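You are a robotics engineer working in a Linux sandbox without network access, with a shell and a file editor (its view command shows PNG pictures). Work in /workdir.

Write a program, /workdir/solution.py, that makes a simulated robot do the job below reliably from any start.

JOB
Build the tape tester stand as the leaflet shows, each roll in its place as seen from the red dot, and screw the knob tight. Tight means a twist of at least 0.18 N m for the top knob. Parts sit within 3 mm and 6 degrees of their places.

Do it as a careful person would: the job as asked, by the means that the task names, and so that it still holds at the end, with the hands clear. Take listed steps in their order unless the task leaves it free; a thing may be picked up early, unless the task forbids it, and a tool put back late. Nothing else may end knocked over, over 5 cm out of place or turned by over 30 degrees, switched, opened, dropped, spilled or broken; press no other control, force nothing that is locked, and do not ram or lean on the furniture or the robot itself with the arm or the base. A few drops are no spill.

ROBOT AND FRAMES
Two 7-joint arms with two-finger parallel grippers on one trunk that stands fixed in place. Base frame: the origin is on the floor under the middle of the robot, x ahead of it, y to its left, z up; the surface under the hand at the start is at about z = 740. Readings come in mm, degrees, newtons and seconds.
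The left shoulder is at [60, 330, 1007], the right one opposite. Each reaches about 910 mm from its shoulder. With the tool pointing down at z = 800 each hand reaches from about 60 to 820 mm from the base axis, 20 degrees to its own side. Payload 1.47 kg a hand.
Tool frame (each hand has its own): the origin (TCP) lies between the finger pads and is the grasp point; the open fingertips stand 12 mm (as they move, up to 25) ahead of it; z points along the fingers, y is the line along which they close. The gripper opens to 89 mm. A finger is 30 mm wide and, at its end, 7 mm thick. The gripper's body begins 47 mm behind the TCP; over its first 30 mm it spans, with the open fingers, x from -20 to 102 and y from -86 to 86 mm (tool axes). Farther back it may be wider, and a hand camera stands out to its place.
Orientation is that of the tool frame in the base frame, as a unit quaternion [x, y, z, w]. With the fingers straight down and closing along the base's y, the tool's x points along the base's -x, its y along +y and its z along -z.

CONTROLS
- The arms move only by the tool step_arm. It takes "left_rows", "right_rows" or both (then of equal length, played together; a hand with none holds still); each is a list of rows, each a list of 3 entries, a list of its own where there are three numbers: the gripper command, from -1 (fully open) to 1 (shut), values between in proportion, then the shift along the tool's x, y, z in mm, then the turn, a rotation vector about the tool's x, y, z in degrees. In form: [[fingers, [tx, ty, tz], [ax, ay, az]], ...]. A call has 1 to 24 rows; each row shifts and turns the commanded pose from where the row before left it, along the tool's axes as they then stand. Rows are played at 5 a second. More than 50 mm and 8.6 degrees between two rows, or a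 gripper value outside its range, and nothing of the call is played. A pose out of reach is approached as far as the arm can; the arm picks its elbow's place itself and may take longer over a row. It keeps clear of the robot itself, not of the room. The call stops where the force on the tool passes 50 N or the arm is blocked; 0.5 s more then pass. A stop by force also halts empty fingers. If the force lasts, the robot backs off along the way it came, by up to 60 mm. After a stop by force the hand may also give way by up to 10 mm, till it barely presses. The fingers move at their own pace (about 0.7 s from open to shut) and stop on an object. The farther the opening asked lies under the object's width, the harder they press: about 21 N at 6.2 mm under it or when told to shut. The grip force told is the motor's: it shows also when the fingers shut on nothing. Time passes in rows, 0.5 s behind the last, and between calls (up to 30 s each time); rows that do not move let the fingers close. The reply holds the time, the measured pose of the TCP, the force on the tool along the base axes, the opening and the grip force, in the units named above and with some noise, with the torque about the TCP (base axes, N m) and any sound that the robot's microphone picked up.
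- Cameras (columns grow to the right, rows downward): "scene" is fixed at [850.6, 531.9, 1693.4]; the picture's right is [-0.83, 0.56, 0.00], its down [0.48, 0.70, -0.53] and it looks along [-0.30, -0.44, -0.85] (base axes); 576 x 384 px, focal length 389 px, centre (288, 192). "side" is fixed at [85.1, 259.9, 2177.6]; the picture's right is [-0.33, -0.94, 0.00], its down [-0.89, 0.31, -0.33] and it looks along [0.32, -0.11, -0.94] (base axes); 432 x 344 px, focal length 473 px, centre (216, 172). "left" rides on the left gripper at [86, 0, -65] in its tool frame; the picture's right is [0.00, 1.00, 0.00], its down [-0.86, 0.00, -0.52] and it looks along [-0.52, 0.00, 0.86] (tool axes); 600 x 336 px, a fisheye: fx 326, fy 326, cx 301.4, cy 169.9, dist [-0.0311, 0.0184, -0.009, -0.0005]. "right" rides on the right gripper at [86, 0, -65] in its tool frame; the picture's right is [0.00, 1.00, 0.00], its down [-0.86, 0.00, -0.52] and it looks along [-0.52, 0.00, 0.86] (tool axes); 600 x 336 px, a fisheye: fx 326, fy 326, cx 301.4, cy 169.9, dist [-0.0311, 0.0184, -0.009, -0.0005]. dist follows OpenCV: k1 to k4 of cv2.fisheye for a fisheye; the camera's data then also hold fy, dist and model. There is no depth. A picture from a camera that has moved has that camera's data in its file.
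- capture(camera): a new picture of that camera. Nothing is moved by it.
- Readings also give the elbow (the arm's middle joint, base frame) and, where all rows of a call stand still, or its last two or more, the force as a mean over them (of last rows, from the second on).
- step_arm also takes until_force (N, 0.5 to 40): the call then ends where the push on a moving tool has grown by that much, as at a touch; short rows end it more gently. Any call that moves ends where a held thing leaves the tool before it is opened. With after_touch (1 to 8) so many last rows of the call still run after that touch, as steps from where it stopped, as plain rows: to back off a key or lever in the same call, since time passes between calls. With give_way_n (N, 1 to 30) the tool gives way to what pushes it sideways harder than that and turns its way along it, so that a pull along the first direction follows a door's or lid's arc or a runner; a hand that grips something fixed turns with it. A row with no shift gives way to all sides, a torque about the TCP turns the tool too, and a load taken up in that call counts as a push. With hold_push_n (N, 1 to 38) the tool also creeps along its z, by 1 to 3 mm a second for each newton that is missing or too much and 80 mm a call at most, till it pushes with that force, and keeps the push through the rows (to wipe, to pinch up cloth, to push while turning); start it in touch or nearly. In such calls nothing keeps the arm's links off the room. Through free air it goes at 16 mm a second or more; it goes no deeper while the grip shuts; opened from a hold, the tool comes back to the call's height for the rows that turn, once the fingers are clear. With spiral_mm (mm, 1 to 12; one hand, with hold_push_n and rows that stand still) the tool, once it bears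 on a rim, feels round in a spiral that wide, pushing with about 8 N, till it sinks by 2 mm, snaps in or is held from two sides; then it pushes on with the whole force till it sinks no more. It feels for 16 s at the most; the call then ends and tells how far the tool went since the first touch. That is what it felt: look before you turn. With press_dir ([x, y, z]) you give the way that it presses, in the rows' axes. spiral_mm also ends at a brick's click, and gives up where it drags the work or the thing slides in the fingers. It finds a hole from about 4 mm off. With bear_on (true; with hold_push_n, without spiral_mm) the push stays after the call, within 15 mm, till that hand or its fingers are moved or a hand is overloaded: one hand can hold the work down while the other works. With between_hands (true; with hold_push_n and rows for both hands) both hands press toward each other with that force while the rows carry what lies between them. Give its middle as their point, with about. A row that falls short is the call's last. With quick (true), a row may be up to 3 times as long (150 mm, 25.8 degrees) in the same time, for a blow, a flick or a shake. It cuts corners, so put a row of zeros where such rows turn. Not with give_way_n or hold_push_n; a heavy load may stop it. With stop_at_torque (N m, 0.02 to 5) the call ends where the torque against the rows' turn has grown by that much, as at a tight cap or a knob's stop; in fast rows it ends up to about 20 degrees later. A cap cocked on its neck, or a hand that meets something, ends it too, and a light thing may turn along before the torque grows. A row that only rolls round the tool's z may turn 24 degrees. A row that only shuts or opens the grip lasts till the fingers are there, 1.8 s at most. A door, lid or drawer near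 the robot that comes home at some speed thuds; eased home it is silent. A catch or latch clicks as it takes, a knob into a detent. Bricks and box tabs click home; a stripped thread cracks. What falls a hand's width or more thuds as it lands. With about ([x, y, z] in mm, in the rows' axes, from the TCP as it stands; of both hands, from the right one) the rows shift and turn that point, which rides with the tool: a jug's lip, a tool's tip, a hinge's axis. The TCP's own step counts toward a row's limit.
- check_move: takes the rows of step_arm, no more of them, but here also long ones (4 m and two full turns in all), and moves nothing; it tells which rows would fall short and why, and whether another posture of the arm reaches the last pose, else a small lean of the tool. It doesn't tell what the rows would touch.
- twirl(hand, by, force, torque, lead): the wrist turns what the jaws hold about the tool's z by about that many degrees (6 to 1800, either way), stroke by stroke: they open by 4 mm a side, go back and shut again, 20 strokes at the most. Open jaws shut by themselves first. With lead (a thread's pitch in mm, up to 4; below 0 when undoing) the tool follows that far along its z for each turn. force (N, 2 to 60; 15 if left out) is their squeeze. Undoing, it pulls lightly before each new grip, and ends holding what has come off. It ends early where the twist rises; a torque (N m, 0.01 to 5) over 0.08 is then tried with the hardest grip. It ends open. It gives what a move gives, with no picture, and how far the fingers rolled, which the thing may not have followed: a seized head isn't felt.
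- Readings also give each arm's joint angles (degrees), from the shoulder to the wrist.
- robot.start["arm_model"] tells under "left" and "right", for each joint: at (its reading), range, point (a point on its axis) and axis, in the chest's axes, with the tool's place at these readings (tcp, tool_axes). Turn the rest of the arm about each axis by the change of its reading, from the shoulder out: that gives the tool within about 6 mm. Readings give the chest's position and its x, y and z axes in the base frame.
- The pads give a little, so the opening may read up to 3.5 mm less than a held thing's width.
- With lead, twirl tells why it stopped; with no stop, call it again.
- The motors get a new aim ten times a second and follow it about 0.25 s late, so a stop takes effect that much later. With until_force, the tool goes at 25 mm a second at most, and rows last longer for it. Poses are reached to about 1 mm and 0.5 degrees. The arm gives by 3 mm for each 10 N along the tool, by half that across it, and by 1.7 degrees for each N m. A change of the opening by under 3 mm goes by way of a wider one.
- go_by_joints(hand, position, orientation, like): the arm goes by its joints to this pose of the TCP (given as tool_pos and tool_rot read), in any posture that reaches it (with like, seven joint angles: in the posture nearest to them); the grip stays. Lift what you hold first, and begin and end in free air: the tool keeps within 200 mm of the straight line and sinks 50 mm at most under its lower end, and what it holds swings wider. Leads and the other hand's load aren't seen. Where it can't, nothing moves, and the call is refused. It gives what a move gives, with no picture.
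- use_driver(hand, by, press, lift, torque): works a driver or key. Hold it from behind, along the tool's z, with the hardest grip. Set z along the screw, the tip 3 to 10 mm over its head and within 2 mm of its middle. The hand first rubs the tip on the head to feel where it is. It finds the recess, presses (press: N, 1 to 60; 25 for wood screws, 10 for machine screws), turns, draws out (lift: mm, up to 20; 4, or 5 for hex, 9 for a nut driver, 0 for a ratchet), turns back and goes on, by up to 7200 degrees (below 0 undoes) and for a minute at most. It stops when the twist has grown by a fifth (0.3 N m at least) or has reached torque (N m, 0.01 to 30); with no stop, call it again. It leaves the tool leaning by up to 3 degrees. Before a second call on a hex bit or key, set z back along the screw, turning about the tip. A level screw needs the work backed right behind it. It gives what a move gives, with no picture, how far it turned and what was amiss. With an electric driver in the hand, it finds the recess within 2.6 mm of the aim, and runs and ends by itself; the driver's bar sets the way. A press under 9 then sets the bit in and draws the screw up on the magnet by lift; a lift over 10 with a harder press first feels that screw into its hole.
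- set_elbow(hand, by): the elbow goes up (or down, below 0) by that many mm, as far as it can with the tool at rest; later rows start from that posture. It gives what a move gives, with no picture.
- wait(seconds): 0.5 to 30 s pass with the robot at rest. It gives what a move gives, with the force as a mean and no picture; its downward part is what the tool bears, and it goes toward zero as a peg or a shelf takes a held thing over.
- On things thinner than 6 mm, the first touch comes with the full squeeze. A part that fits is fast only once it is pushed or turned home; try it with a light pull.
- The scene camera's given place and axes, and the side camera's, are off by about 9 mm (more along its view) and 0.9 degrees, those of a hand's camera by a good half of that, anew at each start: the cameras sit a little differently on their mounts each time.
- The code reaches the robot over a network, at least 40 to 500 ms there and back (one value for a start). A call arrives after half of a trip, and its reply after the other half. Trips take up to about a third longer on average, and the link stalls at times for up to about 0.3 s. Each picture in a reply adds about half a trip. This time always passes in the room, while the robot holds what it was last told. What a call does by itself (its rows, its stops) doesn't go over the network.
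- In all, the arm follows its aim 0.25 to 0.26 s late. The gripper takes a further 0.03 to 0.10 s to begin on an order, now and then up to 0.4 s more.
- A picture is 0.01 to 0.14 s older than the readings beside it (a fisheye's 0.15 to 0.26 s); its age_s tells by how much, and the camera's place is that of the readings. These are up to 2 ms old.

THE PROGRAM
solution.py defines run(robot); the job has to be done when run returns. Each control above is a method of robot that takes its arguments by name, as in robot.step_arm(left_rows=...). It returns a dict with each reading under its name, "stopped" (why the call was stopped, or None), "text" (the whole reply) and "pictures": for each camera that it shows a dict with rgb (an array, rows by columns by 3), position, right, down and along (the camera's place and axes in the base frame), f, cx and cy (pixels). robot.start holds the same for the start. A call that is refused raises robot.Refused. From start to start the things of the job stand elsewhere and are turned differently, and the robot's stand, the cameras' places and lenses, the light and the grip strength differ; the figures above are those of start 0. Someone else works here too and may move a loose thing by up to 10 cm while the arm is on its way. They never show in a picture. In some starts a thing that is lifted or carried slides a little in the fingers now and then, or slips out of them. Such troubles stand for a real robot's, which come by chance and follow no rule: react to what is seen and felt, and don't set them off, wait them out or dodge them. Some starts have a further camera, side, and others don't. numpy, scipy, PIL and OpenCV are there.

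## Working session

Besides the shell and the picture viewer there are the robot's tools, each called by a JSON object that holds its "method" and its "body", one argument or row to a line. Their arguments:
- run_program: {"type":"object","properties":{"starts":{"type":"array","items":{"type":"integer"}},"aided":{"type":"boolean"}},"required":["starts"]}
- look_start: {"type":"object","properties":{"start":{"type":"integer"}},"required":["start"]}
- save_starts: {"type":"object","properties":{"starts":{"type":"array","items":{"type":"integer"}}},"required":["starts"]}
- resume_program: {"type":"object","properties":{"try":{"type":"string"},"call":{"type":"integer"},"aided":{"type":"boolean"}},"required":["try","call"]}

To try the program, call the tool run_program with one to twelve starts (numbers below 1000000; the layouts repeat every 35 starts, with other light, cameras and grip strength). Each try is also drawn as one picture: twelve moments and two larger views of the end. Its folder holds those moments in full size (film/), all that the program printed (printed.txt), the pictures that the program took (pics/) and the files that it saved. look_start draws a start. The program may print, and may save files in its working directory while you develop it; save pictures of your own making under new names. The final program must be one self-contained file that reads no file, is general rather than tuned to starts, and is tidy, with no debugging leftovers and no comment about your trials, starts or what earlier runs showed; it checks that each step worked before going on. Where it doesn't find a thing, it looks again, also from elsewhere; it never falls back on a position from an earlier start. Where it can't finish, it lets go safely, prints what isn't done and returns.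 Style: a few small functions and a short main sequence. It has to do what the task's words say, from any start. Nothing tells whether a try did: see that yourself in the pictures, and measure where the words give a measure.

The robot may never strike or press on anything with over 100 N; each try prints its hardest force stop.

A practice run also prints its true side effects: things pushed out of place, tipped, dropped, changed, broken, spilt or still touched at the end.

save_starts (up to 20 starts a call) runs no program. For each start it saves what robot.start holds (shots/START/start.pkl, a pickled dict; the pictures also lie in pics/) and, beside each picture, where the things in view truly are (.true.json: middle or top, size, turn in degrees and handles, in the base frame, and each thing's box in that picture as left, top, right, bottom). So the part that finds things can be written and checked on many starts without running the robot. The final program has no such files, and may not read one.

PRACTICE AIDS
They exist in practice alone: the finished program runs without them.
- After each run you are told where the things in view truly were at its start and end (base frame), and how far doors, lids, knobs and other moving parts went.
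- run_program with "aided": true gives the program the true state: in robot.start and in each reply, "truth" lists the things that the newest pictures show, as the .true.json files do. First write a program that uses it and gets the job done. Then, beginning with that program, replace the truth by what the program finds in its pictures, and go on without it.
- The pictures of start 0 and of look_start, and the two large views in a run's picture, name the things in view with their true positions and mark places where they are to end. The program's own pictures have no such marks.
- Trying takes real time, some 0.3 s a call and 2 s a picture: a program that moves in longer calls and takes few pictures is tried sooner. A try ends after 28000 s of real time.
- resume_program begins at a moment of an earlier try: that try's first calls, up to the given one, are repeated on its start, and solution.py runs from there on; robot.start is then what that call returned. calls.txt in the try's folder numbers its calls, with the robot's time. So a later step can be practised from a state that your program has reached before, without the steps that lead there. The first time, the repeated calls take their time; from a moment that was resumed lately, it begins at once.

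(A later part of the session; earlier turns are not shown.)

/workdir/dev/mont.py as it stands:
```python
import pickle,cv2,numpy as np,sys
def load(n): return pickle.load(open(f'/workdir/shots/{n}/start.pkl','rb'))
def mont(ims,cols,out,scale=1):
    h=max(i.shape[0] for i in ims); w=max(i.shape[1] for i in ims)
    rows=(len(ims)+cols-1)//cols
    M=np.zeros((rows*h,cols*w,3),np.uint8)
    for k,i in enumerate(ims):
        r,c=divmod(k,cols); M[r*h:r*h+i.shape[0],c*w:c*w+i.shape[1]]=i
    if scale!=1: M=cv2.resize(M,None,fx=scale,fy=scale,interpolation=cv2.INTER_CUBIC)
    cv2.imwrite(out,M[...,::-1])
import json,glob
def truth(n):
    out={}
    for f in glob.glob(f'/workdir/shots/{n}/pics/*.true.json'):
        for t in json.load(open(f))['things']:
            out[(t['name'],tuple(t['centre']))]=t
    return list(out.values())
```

```bash
cd /workdir && cat src/70_job.py src/80_run.py src/90_dev.py dev/base.py
```

```text
# ------------------------------------------------------- looking the table over

CELLS = grid([280, -660], [990, 660])
# Turn from the arm's direction, lean, height, and the shift ahead and to the left of the post.
CALIBRATION = ((145, -10, CRUISE, 20, 0), (70, 0, CRUISE, 20, 0), (0, 25, 915, -55, 125), (0, 35, 835, -85, 0),
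               (0, 25, 915, -55, -125), (-70, 0, CRUISE, 20, 0))


def survey(hands, round_=0):
    """Pictures of the whole table, by side; each round takes them from somewhat other places."""
    views = {side: [] for side in hands}
    across = {"left": (290, 190, 390)[round_ % 3], "right": (-250, -320, -150)[round_ % 3]}
    for x, lean in ((480, 15), (610, 22), (745, 27)):
        for side in ("left", "right") if round_ % 3 == 2 else ("right", "left"):
            hands[side].jump(np.array([x, across[side], 1105.0, 0, lean]))
        for side, hand in hands.items():
            views[side].append(hand.look())
    return views


def calibrate(hand, world):
    """Find the camera's true mount, and the foot's place, from several views of the foot."""
    foot, views, places = world.stand.decks[0], [], []
    for turn, lean, height, ahead, left in CALIBRATION:
        yaw = bearing(foot[:3] - shoulder(hand.side)) + turn
        pose = shifted(np.r_[foot[:2], height, yaw, lean], 0, ahead, left)
        if height == CRUISE or comfortable(hand.side, pose):
            hand.travel(world, pose)
            views.append(hand.look())
            place, share = fit(views[-1], RIMS[0], foot, freedom(6, 7))
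            if share < 0.5:
                raise Trouble("the foot is not where it was")
            places.append(place)
    yaw = dot_side(views, places)
    places = [fit(view, OUTLINES["foot"], np.r_[place[:5], yaw], freedom(1, 2, 1, 3))[0] for view, place in zip(views, places)]
    mount, foot, misfit = solve_mount(views, places, hand.mount)
    if misfit > 0.3:
        raise Trouble("the views of the foot disagree")
    hand.mount = mount
    world.stand.move_to(foot)


def get_ready(hands, wanted, round_):
    views = survey(hands, round_)
    like = likeness(views["left"] + views["right"], CELLS)
    sureness, leaflet, back = find_leaflet(CELLS, like["edge"])
    feet = peaks(CELLS, like["foot"] * (CELLS[..., 0] < leaflet[0]), 0.68, 200)
    if not feet or sureness < 0.6:
        raise Trouble("the foot or the leaflet is not in sight")
    world = World(Stand([np.r_[feet[0], 0, 0, 0]]), wanted, leaflet=leaflet, back=back)
    for side in ("right", "left"):
        calibrate(engage(hands, world, side), world)
        for view in views[side]:
            view.set_mount(hands[side].mount)
    take_stock(world, views["left"] + views["right"])
    return world


def take_stock(world, views):
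    like = likeness(views, CELLS)
    sureness, leaflet, back = find_leaflet(CELLS, like["edge"])
    if sureness > 0.6:
        world.leaflet, world.back = leaflet, back
    find_parts(world, views, CELLS, like)


def look_again(hands, world, round_):
    for hand in hands.values():
        hand.rise(world)
        hand.grip(89)
    views = sum(survey(hands, round_).values(), [])
    find_stand(best_view(views, world.stand.decks[-1][:3]), world.stand)
    take_stock(world, views)


# ------------------------------------------------------- taking and placing

def sight(hand, part):
    place, share = measure(hand.look(), part.kind, part.place)
    if share < 0.45:
        raise Trouble(f"the {part.name} is not where it was")
    part.place = place


def pick(hand, world, part, hold, yaw):
    """Look at the part from just above and again between the fingers, then shut them on it and lift it."""
    width = KINDS[part.kind].width
    hand.rise(world)
    hand.grip(width + 18)
    hand.travel(world, shifted(hold.pose(part.place, yaw), 45))
    sight(hand, part)
    grasp = hold.pose(part.place, yaw)
    if clearance(hand.side, grasp, hand_balls(width + 18, width), world.blocks(part)) < -1:
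        raise Trouble(f"there is no room for the fingers at the {part.name}")
    hand.creep(shifted(grasp, 40))
    hand.creep(grasp, 5)
    sight(hand, part)
    offset = (part.place - np.r_[hand.pose[:3], 0, 0, 0])[:3] @ tool_axes(hand.pose)
    if norm(offset - hold.offset) > 4:
        raise Trouble(f"the {part.name} has shifted")
    hand.grip(0)
    if abs(hand.width - width) > 3:
        hand.grip(width + 18)
        raise Trouble(f"the fingers did not get the {part.name}")
    hand.hold = Hold(part.kind, offset * [1, 0, 1], hold.lean, part.place[5] - yaw)
    world.loose.remove(part)
    hand.glide(shifted(hand.aim, 45), 10)


def check_hold(hand, view):
    """Measure how the part sits in the fingers. Gives how far it has slid."""
    hold, guess = hand.hold, hand.hold.place(hand.pose)
    ahead, left = heading(hand.pose[3]), heading(hand.pose[3] + 90)
    ways = np.array([[*ahead, 0, 0, 0], [*left, 0, 0, 0], [*UP, 0, 0, 0], [0, 0, 0, *-left], [0, 0, 0, *UP]])
    count = 4 + (hold.kind == "shelf")
    firm, slid = (fit(view, OUTLINES[hold.kind], guess, (np.c_[spread] * ways)[:count])
                  for spread in ([0.3, 0.1, 0.5, 0.5, 0.5], [3, 0.3, 4, 6, 1]))
    place, share = slid if slid[1] > firm[1] + 0.12 else firm
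    if share < 0.3:
        raise Trouble(f"the {hold.kind} sits askew in the fingers")
    offset = (place[:3] - hand.pose[:3]) @ tool_axes(hand.pose)
    tilt = dot(place[3:6], -left)
    hand.hold = Hold(hold.kind, offset, hand.pose[4] - tilt if abs(tilt) > 1.5 else hold.lean, place[5] - hand.pose[3])
    return norm(offset - hold.offset) + abs(hand.hold.lean - hold.lean)


def let_go(hand):
    kind, hand.hold = KINDS[hand.hold.kind], None
    hand.grip(kind.width + 10)
    hand.glide(shifted(hand.aim, 35), 8)


def set_down(hand, world):
    """Stand the part in the hand on a free piece of table."""
    pose = free_spot(world, hand.side, hand.hold)
    hand.travel(world, shifted(pose, 30))
    hand.glide(shifted(pose, -4), 3, until_force=3)
    place = hand.hold.place(hand.pose)
    place[2] = TABLE
    let_go(hand)
    return place


def fetch(hands, world, name, index):
    """Take up a part of that name so that it can go to its seat, by way of the table if need be."""
    for _ in range(3):
        busy = max(hands, key=lambda side: norm((hands[side].aim - PARKED[side])[:3]))
        parts = [part for part in world.loose if part.name == name]
        if not parts:
            raise Trouble(f"no {name} is in sight")
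        for seat in (world.stand.seat(parts[0].kind, index), None):
            ways = [(*way, part) for part in parts for way in plans(world, part, seat, busy)]
            if ways:
                break
        else:
            raise Trouble(f"no hand can get at the {name}")
        _, side, hold, pose, part = min(ways, key=lambda way: way[0])
        hand = engage(hands, world, side)
        pick(hand, world, part, hold, pose[3])
        if seat is not None:
            return hand
        world.loose.append(Part(part.kind, set_down(hand, world), name))
    raise Trouble(f"the {name} can't be taken so that it fits")


def lookout(hand, stand, yaw, lean):
    """A high pose from which the camera sees the stand past whatever the hand holds."""
    deck = stand.decks[-1]
    pose = np.r_[deck[:2], CRUISE, yaw, lean]
    eye = tool_axes(pose) @ [86, 0, -65]
    back = dot(eye, heading(yaw)) - (CRUISE + eye[2] - deck[2] - 20) * np.tan(np.radians(24 - lean))
    aside = 175 if hand.hold and hand.hold.kind == "shelf" else 0
    choices = [shifted(pose, 0, -np.clip(back, -80, 140), s * aside) for s in (1, -1)]
    return min(choices, key=lambda p: norm(p[:3] - shoulder(hand.side)) + 1000 * (not comfortable(hand.side, p)))


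def line_up(hand, world, index):
    """Bring the part to just over its seat, measuring both as it goes. Gives the seat."""
    stand, kind = world.stand, hand.hold.kind
    for _ in range(4):
        yaw = placing_yaw(world, hand.side, hand.hold, stand.seat(kind, index))
        hand.travel(world, lookout(hand, stand, yaw, hand.hold.lean))
        view = hand.look()
        if check_hold(hand, view) + find_stand(view, stand) < 5:
            break
    seat = stand.seat(kind, index)
    if kind == "shelf":
        yaw += wrap(4 * (seat[5] - hand.hold.twist - yaw)) / 4
    if kind == "roll":
        peg, share = fit(view, peg_outline(0.0, 10), seat - [0, 0, 10, 0, 0, 0], freedom(0.3))
        seat[:2] = peg[:2] if share > 0.5 else seat[:2]
    gap = KINDS[kind].travel + 7
    hand.travel(world, shifted(hand.hold.pose(seat, yaw), gap))
    view = hand.look()
    check_hold(hand, view)
    if kind != "shelf" and fit(view, stand.outline(), stand.decks[-1], freedom(0.4, yaw=0.4))[1] < 0.2:
        raise Trouble("the stand is not where it was")
    hand.creep(shifted(hand.hold.pose(seat, yaw), gap - 2))
    return seat


def push_home(hand, seat):
    """Lower the part to its seat, feeling round for the way in if it catches. Tells whether it is home."""
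    def home():
        hand.glide(np.r_[hand.aim[:2], hand.hold.pose(seat, 0.0)[2] - 4, hand.aim[3:]], 2, until_force=5)
        return hand.hold.place(hand.pose)[2] - seat[2] < 2.5

    if home():
        return True
    hand.play([hand.aim] * 3, hold_push_n=8, spiral_mm=2.5, press_dir=(-UP @ tool_axes(hand.aim)).tolist())
    hand.aim = hand.pose.copy()
    return home()


def insert(hand, world, index):
    kind = hand.hold.kind
    for _ in range(3):
        seat = line_up(hand, world, index)
        if push_home(hand, seat):
            return
        hand.glide(shifted(hand.hold.pose(np.r_[hand.hold.place(hand.pose)[:2], seat[2]], hand.aim[3]), KINDS[kind].travel + 12), 4)
    raise Trouble(f"the {kind} does not go in")


def seat_part(hand, world, index):
    """Put the part in, let go of it, and see that it is there."""
    stand, kind, tier = world.stand, hand.hold.kind, len(world.stand.decks) - 1
    insert(hand, world, index)
    place = np.r_[hand.hold.place(hand.pose)[:2], stand.seat(kind, index)[2:]]
    let_go(hand)
    place, share = fit(hand.look(), peg_outline(0.0, 10) if kind == "peg" else OUTLINES[kind], place,
                       freedom(1, 1, yaw=2 * (kind == "shelf")))
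    if share < 0.35:
        raise Trouble(f"the {kind} is not seen in its place")
    if kind == "shelf":
        stand.decks.append(place)
    else:
        (stand.pegs if kind == "peg" else stand.rolls)[tier].append(index)


def screw_knob(hand, world):
    seat = line_up(hand, world, 0)
    raise SystemExit


# ----------------------------------------------------------------- the job

def tier_steps(tier):
    return [("peg", index) for index in range(4)] + [(name, index) for index, name in enumerate(TIERS[tier])]


STEPS = tier_steps(0) + [("shelf", 0)] + tier_steps(1) + [("knob", 0)]


def persist(action, tries):
    """Run the action, which is told the number of its round, till it works."""
    for round_ in range(tries):
        try:
            return action(round_)
        except Trouble as trouble:
            print(f"trouble: {trouble}")
    raise Trouble("it did not work out")


def free_hands(hands, world):
    for hand in hands.values():
        if hand.hold:
            set_down(hand, world)


def do_step(hands, world, name, index, round_):
    if round_:
        free_hands(hands, world)
        look_again(hands, world, round_ - 1)
    hand = fetch(hands, world, name, index)
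    if name == "knob":
        screw_knob(hand, world)
    else:
        seat_part(hand, world, index)
    world.wanted.remove(name)


def run(robot):
    hands = {side: Hand(robot, side) for side in SIGN}
    wanted, world = [name for name, _ in STEPS], None
    try:
        world = persist(partial(get_ready, hands, wanted), 4)
        for name, index in STEPS:
            persist(partial(do_step, hands, world, name, index), 7)
        print("The stand is built and the knob is tight.")
    except Trouble:
        print("Not done:", ", ".join(wanted))
    if world:
        with suppress(Trouble):
            free_hands(hands, world)
            engage(hands, world, None)


# ---- development logging (not part of the final program)
import pickle as _pk, sys as _sys, time as _time, traceback as _tb
np.set_printoptions(suppress=True, precision=2, linewidth=220)
_LOG = open("log.txt", "w"); _V = []; _N = [0]; _ST = {}
def _log(*a): print(*a, file=_LOG, flush=True)
def _wrap(name, show, owner=None):
    f = getattr(owner, name) if owner else globals()[name]
    def g(*a, **k):
        r = f(*a, **k); show(r, *a, **k); return r
    setattr(owner, name, g) if owner else globals().__setitem__(name, g)
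_call = Hand.call
def _c(self, control, **a):
    _N[0] += 1; aim = self.aim.copy()
    try: return _call(self, control, **a)
    finally:
        r = self.reply; s = self.side; e = self.pose - aim; e[3] = wrap(e[3])
        o = {k: v for k, v in a.items() if k not in (s + "_rows", "hand", "position", "like", "orientation", "press_dir", "seconds")}
        extra = [l for l in r.get("text", "").split("\n") if l and not l.startswith(("left_", "right_", "chest", "time", "stopped", "truth"))]
        _log(f"#{_N[0]} {r['time_s']} {s[0]} {control[:4]} {o or ''} at {self.pose.round(1)} e {e.round(1)} w {self.width} F {r[s+'_force']} J3 {r[s+'_joint angles'][2]:.0f}", (r["stopped"] or "")[:70], str(extra)[:400] if extra else "")
Hand.call = _c
def _look(v, hand):
    _N[0] += 1; v.n = len(_V)
    _V.append(dict(pic=v.picture, tcp=v.tcp, mount=hand.mount, grey=hand.grey, side=hand.side, pose=hand.pose, call=_N[0], fits=[], hold=hand.hold and vars(hand.hold)))
_wrap("look", _look, Hand)
def _fit(r, view, outline, guess, free):
    who = _sys._getframe(2).f_code.co_name; who = _sys._getframe(3).f_code.co_name if who in ("measure", "<genexpr>") else who
    _V[view.n]["fits"].append(dict(who=who, outline=outline.astype(np.float32), guess=guess.copy(), free=free, place=r[0].copy(), share=r[1]))
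    if who != "find_parts": _log(f"   fit v{view.n} {who} {r[0].round(1)} d {r[0] - guess} q {r[1]:.2f}")
_wrap("fit", _fit)
_wrap("solve_mount", lambda r, *a: _log("   mount", *r))
_wrap("take_stock", lambda r, w, v: _log("STOCK", w.leaflet, w.back, [(p.name, *p.place[:3].round().astype(int).tolist()) for p in w.loose]))
_wrap("find_stand", lambda r, *a: r > 3 and _log("MOVED stand", r))
_wrap("check_hold", lambda r, h, v: r > 2 and _log("SLID", r, h.hold))
_ds = do_step
def do_step(hands, world, name, index, round_):
    _log(f"STEP {name} {index} round {round_} call {_N[0]}"); _ST[_N[0]] = _pk.dumps(dict(
        hands={s: {k: (vars(v) if isinstance(v, Hold) else v) for k, v in vars(h).items() if k not in ("robot", "reply")} for s, h in hands.items()},
        stand=vars(world.stand), loose=[vars(p) for p in world.loose], world={k: v for k, v in vars(world).items() if k not in ("stand", "loose")}, step=(name, index)))
    _ds(hands, world, name, index, round_)
_ti = Trouble.__init__
def _t(self, *a): _log("TROUBLE", *a); _ti(self, *a)
Trouble.__init__ = _t
_run = run
def run(robot):
    t = _time.time()
    try: _run(robot)
    except BaseException: _log(_tb.format_exc()); print(_tb.format_exc()[-700:])
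    _log("END real", round(_time.time() - t), "cpu", round(_time.process_time()))
    _pk.dump(_V, open("views.pkl", "wb")); _pk.dump(_ST, open("states.pkl", "wb"))
import sys,time,pickle,glob; sys.path.insert(0,'/workdir/dev')
for f in sorted(glob.glob('/workdir/src/[0-8]*.py')): exec(compile(open(f).read(),f,'exec'))
from mont import *
np.set_printoptions(suppress=True,precision=2,linewidth=200)
def draw(view,items,zoom=3,box=None):
    im=cv2.resize(np.ascontiguousarray(view.picture['rgb']),None,fx=zoom,fy=zoom,interpolation=cv2.INTER_CUBIC)
    allp=[]
    for o,p in items:
        o,_=in_sight(view,o,p)
        px=view.project(placed(o[:,:3],p));allp.append(px)
        for u in px: cv2.circle(im,tuple(np.round((u+.5)*zoom-.5).astype(int)),1,(0,255,255),-1)
    if box:
        c=np.clip(np.vstack(allp).mean(0),box,[600-box,336-box]).astype(int)
        im=im[(c[1]-box)*zoom:(c[1]+box)*zoom,(c[0]-box)*zoom:(c[0]+box)*zoom]
    return im
def mk(s,m,grey): return View(s['pic'],np.array(s['r'][s['side']+'_tool_pos']),m,grey)
def m0(s): return np.r_[stated_axes(s['pic'])@(s['pic']['position']-s['r'][s['side']+'_tool_pos']),0,0,0]
```

```bash
cd /workdir; sed -n 356,435p runs/009_start1/log.txt | cut -c1-330
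```

```text
STEP shelf 0 round 0 call 296
#297 525.5 r step  at [473.1  57.8 984.3  89.8  25. ] e [-0.1 -0.1 -0.7 -0.2  0. ] w 52.6 F [0.6, 0.8, -0.9] J3 3  ["right joints allow a turn about the tool's z of: [240.0, -110.0]"]
#298 526.5 r step  at [472.8  58.6 984.6  89.8  25. ] e [-0.4  0.7 -0.4 -0.2  0. ] w 46.8 F [-0.3, -0.1, -0.3] J3 3  ["right joints allow a turn about the tool's z of: [240.0, -110.0]"]
#299 528.7 r go_b  at [668.5 205.6 985.   40.2  34.9] e [ 0.3 -0.2  0.   0.2 -0.1] w 46.8 F [0.3, -0.4, 0.8] J3 -1  
#300 535.2 r step {'until_force': 4} at [691.6 225.2 839.7  40.3  35. ] e [ 0.9 -0.5 -0.2  0.3 -0. ] w 46.8 F [-0.1, -0.8, 0.6] J3 -0  ["right joints allow a turn about the tool's z of: [190.0, -190.0]"]
#301 536.4 r wait  at [691.4 225.1 839.2  40.3  34.9] e [ 0.7 -0.6 -0.7  0.3 -0.1] w 46.8 F [0.0, 0.2, -1.1] J3 -0  
   fit v57 sight [694.7 229.1 740.    0.    0.   -0.8] d [-0.03  0.08  0.    0.    0.    0.17] q 0.76
#303 537.5 r step {'until_force': 4} at [691.5 225.1 834.5  40.3  34.9] e [ 0.8 -0.6 -0.4  0.3 -0.1] w 46.8 F [0.2, 0.5, 0.2] J3 -0  ["right joints allow a turn about the tool's z of: [190.0, -190.0]"]
#304 539.9 r step {'until_force': 4} at [692.  225.8 795.2  40.3  35. ] e [ 1.3  0.1  0.3  0.3 -0. ] w 46.8 F [0.5, 0.2, 0.2] J3 -0  ["right joints allow a turn about the tool's z of: [190.0, -190.0]"]
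#305 541.0 r wait  at [691.9 225.7 794.7  40.3  34.9] e [ 1.2 -0.  -0.2  0.3 -0.1] w 46.8 F [-0.4, -0.8, 0.4] J3 -0  
   fit v58 sight [694.9 228.9 740.    0.    0.   -1.1] d [ 0.22 -0.16  0.    0.    0.   -0.29] q 0.69
#307 542.8 r step  at [692.1 225.5 794.8  39.9  35. ] e [ 1.4 -0.2 -0.1 -0.1 -0. ] w 29.3 F [-0.6, -0.4, 0.0] J3 -0  ["right joints allow a turn about the tool's z of: [190.0, -190.0]"]
#308 544.7 r step  at [692.3 226.1 841.7  40.   35.1] e [ 1.6  0.4  1.8 -0.   0.1] w 29.3 F [0.5, 0.6, 0.3] J3 -0  ["right joints allow a turn about the tool's z of: [190.0, -190.0]"]
#309 547.1 r step  at [669.2 206.1 983.8  40.   35. ] e [ 1.   0.2 -1.2 -0.  -0. ] w 29.3 F [0.7, -0.5, -1.3] J3 0  ["right joints allow a turn about the tool's z of: [190.0, -190.0]"]
#310 549.4 r go_b  at [492.  116.8 984.8  -1.7  34.9] e [-0.3 -0.4 -0.2 -0.  -0.1] w 29.3 F [-0.1, -0.2, -1.4] J3 -0  
#311 551.0 r go_b  at [316.2  29.2 985.7 -39.5  35. ] e [-0.1  0.8  0.7 -0.  -0. ] w 29.3 F [1.0, -0.2, -0.7] J3 6  
#312 552.2 r wait  at [317.   28.3 984.8 -39.5  35. ] e [ 0.7 -0.1 -0.2 -0.  -0. ] w 29.3 F [-0.1, 0.1, -1.2] J3 6  
   fit v59 check_hold [320.2  25.1 930.4   0.2   0.2 -80.7] d [-0.28 -0.31  0.27  0.19  0.23 -0.1 ] q 0.77
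   fit v59 check_hold [320.2  25.1 930.4   0.2   0.2 -80.6] d [-0.3  -0.34  0.24  0.17  0.2  -0.08] q 0.77
   fit v59 find_stand [502.3 102.6 740.    0.    0.  279.8] d [-0.02  0.55  0.    0.    0.    0.37] q 0.64
#314 554.5 r go_b  at [499.6 105.3 985.2 -38.9  34.7] e [ 0.5 -0.4  0.2  0.1 -0.3] w 29.3 F [-0.7, -0.7, -0.9] J3 0  
#315 556.2 r step {'until_force': 4} at [499.7 105.2 955.  -38.9  34.7] e [ 0.6 -0.5 -1.4  0.1 -0.3] w 29.3 F [0.7, -0.2, -1.6] J3 0  ["right joints allow a turn about the tool's z of: [70.0, -290.0]"]
#316 557.4 r wait  at [499.6 105.4 955.9 -38.8  34.7] e [ 0.5 -0.3 -0.5  0.2 -0.3] w 29.3 F [-0.1, -0.4, -1.7] J3 0  
   fit v60 check_hold [502.4 102.3 901.2   0.2   0.2 -80. ] d [-0.21 -0.14 -0.25  0.19  0.24 -0.07] q 0.78
   fit v60 check_hold [502.4 102.3 901.2   0.2   0.2 -80. ] d [-0.22 -0.15 -0.26  0.19  0.24 -0.06] q 0.77
#318 558.6 r step {'until_force': 4} at [499.7 105.1 954.1 -38.8  34.7] e [ 0.4 -0.8 -0.6  0.2 -0.3] w 29.3 F [-1.2, 0.0, -2.0] J3 0  ["right joints allow a turn about the tool's z of: [70.0, -290.0]"]
#319 562.1 r step {'until_force': 5} at [499.9 105.4 932.  -38.9  34.7] e [ 0.6 -0.5 24.7  0.1 -0.3] w 29.3 F [-0.7, 0.0, -2.2] J3 0 stopped in row 14 (right hand): the force on the tool changed by as mu ["right joints allow a turn about the tool's z of: [70.0, -290.0]"]
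#320 582.0 r step {'hold_push_n': 8, 'spiral_mm': 2.5} at [497.5 104.8 888.5 -39.6  35.1] e [ -2.4  -0.6 -43.5  -0.7   0.3] w 29.3 F [-1.4, -1.2, 4.4] J3 -1  ["right joints allow a turn about the tool's z of: [110.0, -300.0]", 'the right tool went since the first touch: [-1.8, -0.4, -0.2]']
#321 583.2 r step {'until_force': 5} at [497.5 104.9 888.5 -39.4  35.1] e [0.  0.1 8.8 0.1 0. ] w 29.3 F [-0.5, -0.6, -0.1] J3 -1 stopped in row 3 (right hand): the force on the tool changed by as muc ["right joints allow a turn about the tool's z of: [110.0, -300.0]"]
#322 587.6 r step  at [497.4 106.2 962.4 -39.4  35.1] e [-0.2  1.3  0.7 -0.   0.1] w 29.3 F [0.1, 0.3, -1.4] J3 -0  ["right joints allow a turn about the tool's z of: [70.0, -290.0]"]
#323 588.6 r step  at [496.7 105.5 984.5 -39.3  35.1] e [-0.9  0.6 -0.5  0.2  0.1] w 29.3 F [0.4, -0.1, -1.2] J3 -0  ["right joints allow a turn about the tool's z of: [70.0, -290.0]"]
#324 590.2 r go_b  at [316.8  26.8 985.1 -38.6  35.1] e [-0.2 -0.4  0.1  0.3  0.1] w 29.3 F [0.1, 0.4, -0.2] J3 6  
#325 591.3 r wait  at [317.6  27.4 985.  -38.6  35.1] e [0.6 0.2 0.  0.3 0.1] w 29.3 F [-0.7, -1.4, -0.9] J3 6  
   fit v61 check_hold [320.8  24.  930.6   0.1   0.1 -80.9] d [ 0.14 -0.06  0.25  0.1   0.12 -0.98] q 0.75
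   fit v61 check_hold [320.9  24.  930.6   0.1   0.2 -80.9] d [ 0.16 -0.04  0.26  0.15  0.18 -1.05] q 0.76
   fit v61 find_stand [500.8 102.3 740.    0.    0.  279.2] d [-1.45 -0.28  0.    0.    0.   -0.63] q 0.62
#327 594.5 r go_b  at [497.7 105.5 984.9 -38.5  34.6] e [ 0.  -0.1 -0.1  0.  -0.4] w 29.3 F [0.1, -0.1, -1.0] J3 1  
#328 596.3 r step {'until_force': 4} at [497.1 105.7 956.1 -38.5  34.6] e [-0.6  0.1 -0.3  0.  -0.4] w 29.3 F [-0.3, 0.5, -1.6] J3 0  ["right joints allow a turn about the tool's z of: [70.0, -290.0]"]
#329 597.5 r wait  at [497.  105.8 956.3 -38.5  34.6] e [-0.7  0.2 -0.1  0.  -0.4] w 29.3 F [-0.7, 0.2, -2.8] J3 0  
   fit v62 check_hold [500.2 102.9 901.9   0.2   0.3 -80.6] d [0.3  0.19 0.05 0.22 0.27 0.2 ] q 0.85
   fit v62 check_hold [500.2 102.9 901.9   0.2   0.3 -80.6] d [0.31 0.2  0.06 0.23 0.29 0.2 ] q 0.84
#331 598.8 r step {'until_force': 4} at [496.3 105.8 954.  -38.6  35. ] e [-1.1  0.4 -0.4  0.   0. ] w 29.3 F [0.0, -0.4, -1.1] J3 0  ["right joints allow a turn about the tool's z of: [70.0, -290.0]"]
#332 605.0 r step {'until_force': 5} at [496.9 105.2 907.5 -38.5  35.1] e [-0.5 -0.2  0.5  0.   0.1] w 29.3 F [0.4, -0.1, -2.5] J3 0  ["right joints allow a turn about the tool's z of: [70.0, -290.0]"]
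#333 608.2 r step {'until_force': 5} at [497.5 105.1 888.5 -38.6  35. ] e [ 0.1 -0.3  9.1  0.   0. ] w 29.3 F [0.1, -0.4, 0.1] J3 -0 stopped in row 13 (right hand): the force on the tool changed by as mu ["right joints allow a turn about the tool's z of: [70.0, -300.0]"]
#334 625.5 r step {'hold_push_n': 8, 'spiral_mm': 2.5} at [495.1 103.6 888.3 -37.7  35. ] e [-2.4 -1.5 -0.2  0.9 -0. ] w 29.3 F [1.1, 3.8, 5.0] J3 -0  ["right joints allow a turn about the tool's z of: [110.0, -300.0]", 'the right tool went since the first touch: [-2.5, -1.4, -0.1]']
#335 626.7 r step {'until_force': 5} at [495.  103.6 888.3 -37.9  35. ] e [-0.1  0.   8.9 -0.2 -0.1] w 29.3 F [-0.5, -0.8, 1.2] J3 -0 stopped in row 3 (right hand): the force on the tool changed by as muc ["right joints allow a turn about the tool's z of: [70.0, -300.0]"]
#336 631.1 r step  at [494.6 103.7 962.  -37.9  35. ] e [-0.4  0.1  0.6  0.  -0. ] w 29.3 F [-0.2, 0.5, -1.9] J3 -0  ["right joints allow a turn about the tool's z of: [70.0, -290.0]"]
#337 632.2 r step  at [494.4 103.3 985.5 -37.9  35. ] e [-0.6 -0.3  0.5  0.  -0. ] w 29.3 F [0.2, -0.4, -1.8] J3 0  ["right joints allow a turn about the tool's z of: [70.0, -290.0]"]
#338 634.5 r go_b  at [315.7  27.  984.8 -38.8  34.8] e [-0.1  0.5 -0.2 -0.1 -0.2] w 29.3 F [0.2, -0.1, -0.6] J3 6  
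#339 635.6 r wait  at [315.7  27.  984.8 -38.8  34.8] e [-0.1  0.5 -0.2 -0.1 -0.2] w 29.3 F [0.1, 0.5, -1.4] J3 6  
   fit v63 check_hold [318.8  24.  930.5   0.4   0.5 -81.6] d [-0.16  0.07  0.09  0.44  0.54 -0.78] q 0.78
   fit v63 check_hold [318.8  24.  930.5   0.5   0.6 -81.6] d [-0.17  0.07  0.1   0.45  0.56 -0.79] q 0.77
   fit v63 find_stand [498.6 101.8 740.    0.    0.  279.7] d [-2.28 -0.51  0.    0.    0.    0.46] q 0.63
#341 638.6 r go_b  at [494.6 104.4 984.2 -37.6  34.7] e [-0.6 -0.4 -0.8 -0.1 -0.3] w 29.3 F [0.7, 1.0, -1.4] J3 1  
#342 640.5 r step {'until_force': 4} at [494.8 104.3 956.6 -37.6  34.6] e [-0.4 -0.5  0.3 -0.1 -0.4] w 29.3 F [0.0, 0.0, -1.3] J3 1  ["right joints allow a turn about the tool's z of: [70.0, -290.0]"]
#343 641.6 r wait  at [494.8 104.4 956.9 -37.6  34.6] e [-0.4 -0.4  0.6 -0.1 -0.4] w 29.3 F [0.2, 0.1, -0.7] J3 1  
   fit v64 check_hold [497.9 101.5 902.5   0.1   0.1 -80.3] d [ 0.   -0.13 -0.09  0.09  0.12  0.11] q 0.80
   fit v64 check_hold [498.  101.4 902.5   0.4   0.5 -80.4] d [ 0.06 -0.16 -0.13  0.38  0.5   0.06] q 0.83
#345 643.6 r step {'until_force': 4} at [495.1 104.7 954.5 -37.6  34.6] e [-0.1 -0.2  0.1 -0.1 -0.4] w 29.3 F [0.1, 0.7, -1.5] J3 1  ["right joints allow a turn about the tool's z of: [70.0, -290.0]"]
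#346 649.2 r step {'until_force': 5} at [495.1 104.1 907.2 -37.6  34.6] e [-0.1 -0.8  0.2 -0.1 -0.4] w 29.3 F [1.3, -1.1, -2.0] J3 1  ["right joints allow a turn about the tool's z of: [70.0, -290.0]"]
#347 652.4 r step {'until_force': 5} at [495.2 104.2 888.5 -37.6  34.8] e [ 0.  -0.7  9.1 -0.  -0.2] w 29.3 F [-0.2, 0.1, -0.1] J3 0 stopped in row 13 (right hand): the force on the tool changed by as mu ["right joints allow a turn about the tool's z of: [70.0, -300.0]"]
#348 669.7 r step {'hold_push_n': 8, 'spiral_mm': 2.5} at [490.4 101.3 887.9 -39.   35. ] e [-4.8 -2.9 -0.6 -1.4  0.3] w 29.3 F [0.5, -1.7, 8.4] J3 -0  ["right joints allow a turn about the tool's z of: [110.0, -300.0]", 'the right tool went since the first touch: [-4.7, -3.0, -0.2]']
#349 671.0 r step {'until_force': 5} at [490.4 101.5 888.  -37.9  35.1] e [0.  0.2 8.6 1.1 0.1] w 29.3 F [-0.5, -0.3, -0.3] J3 -0 stopped in row 3 (right hand): the force on the tool changed by as muc ["right joints allow a turn about the tool's z of: [110.0, -300.0]"]
#350 676.2 r step  at [489.7 102.  961.3 -38.1  35.1] e [-0.8  0.6 -0.1 -0.2  0.1] w 29.3 F [0.2, -0.1, -2.7] J3 0  ["right joints allow a turn about the tool's z of: [70.0, -290.0]"]
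TROUBLE the shelf does not go in
STEP shelf 0 round 1 call 350
TROUBLE there is no free way up from there
STEP shelf 0 round 2 call 350
TROUBLE there is no free way up from there
STEP shelf 0 round 3 call 350
TROUBLE there is no free way up from there
STEP shelf 0 round 4 call 350
TROUBLE there is no free way up from there
STEP shelf 0 round 5 call 350
TROUBLE there is no free way up from there
STEP shelf 0 round 6 call 350
TROUBLE there is no free way up from there
TROUBLE it did not work out
TROUBLE there is no free way up from there
END real 938 cpu 36
```

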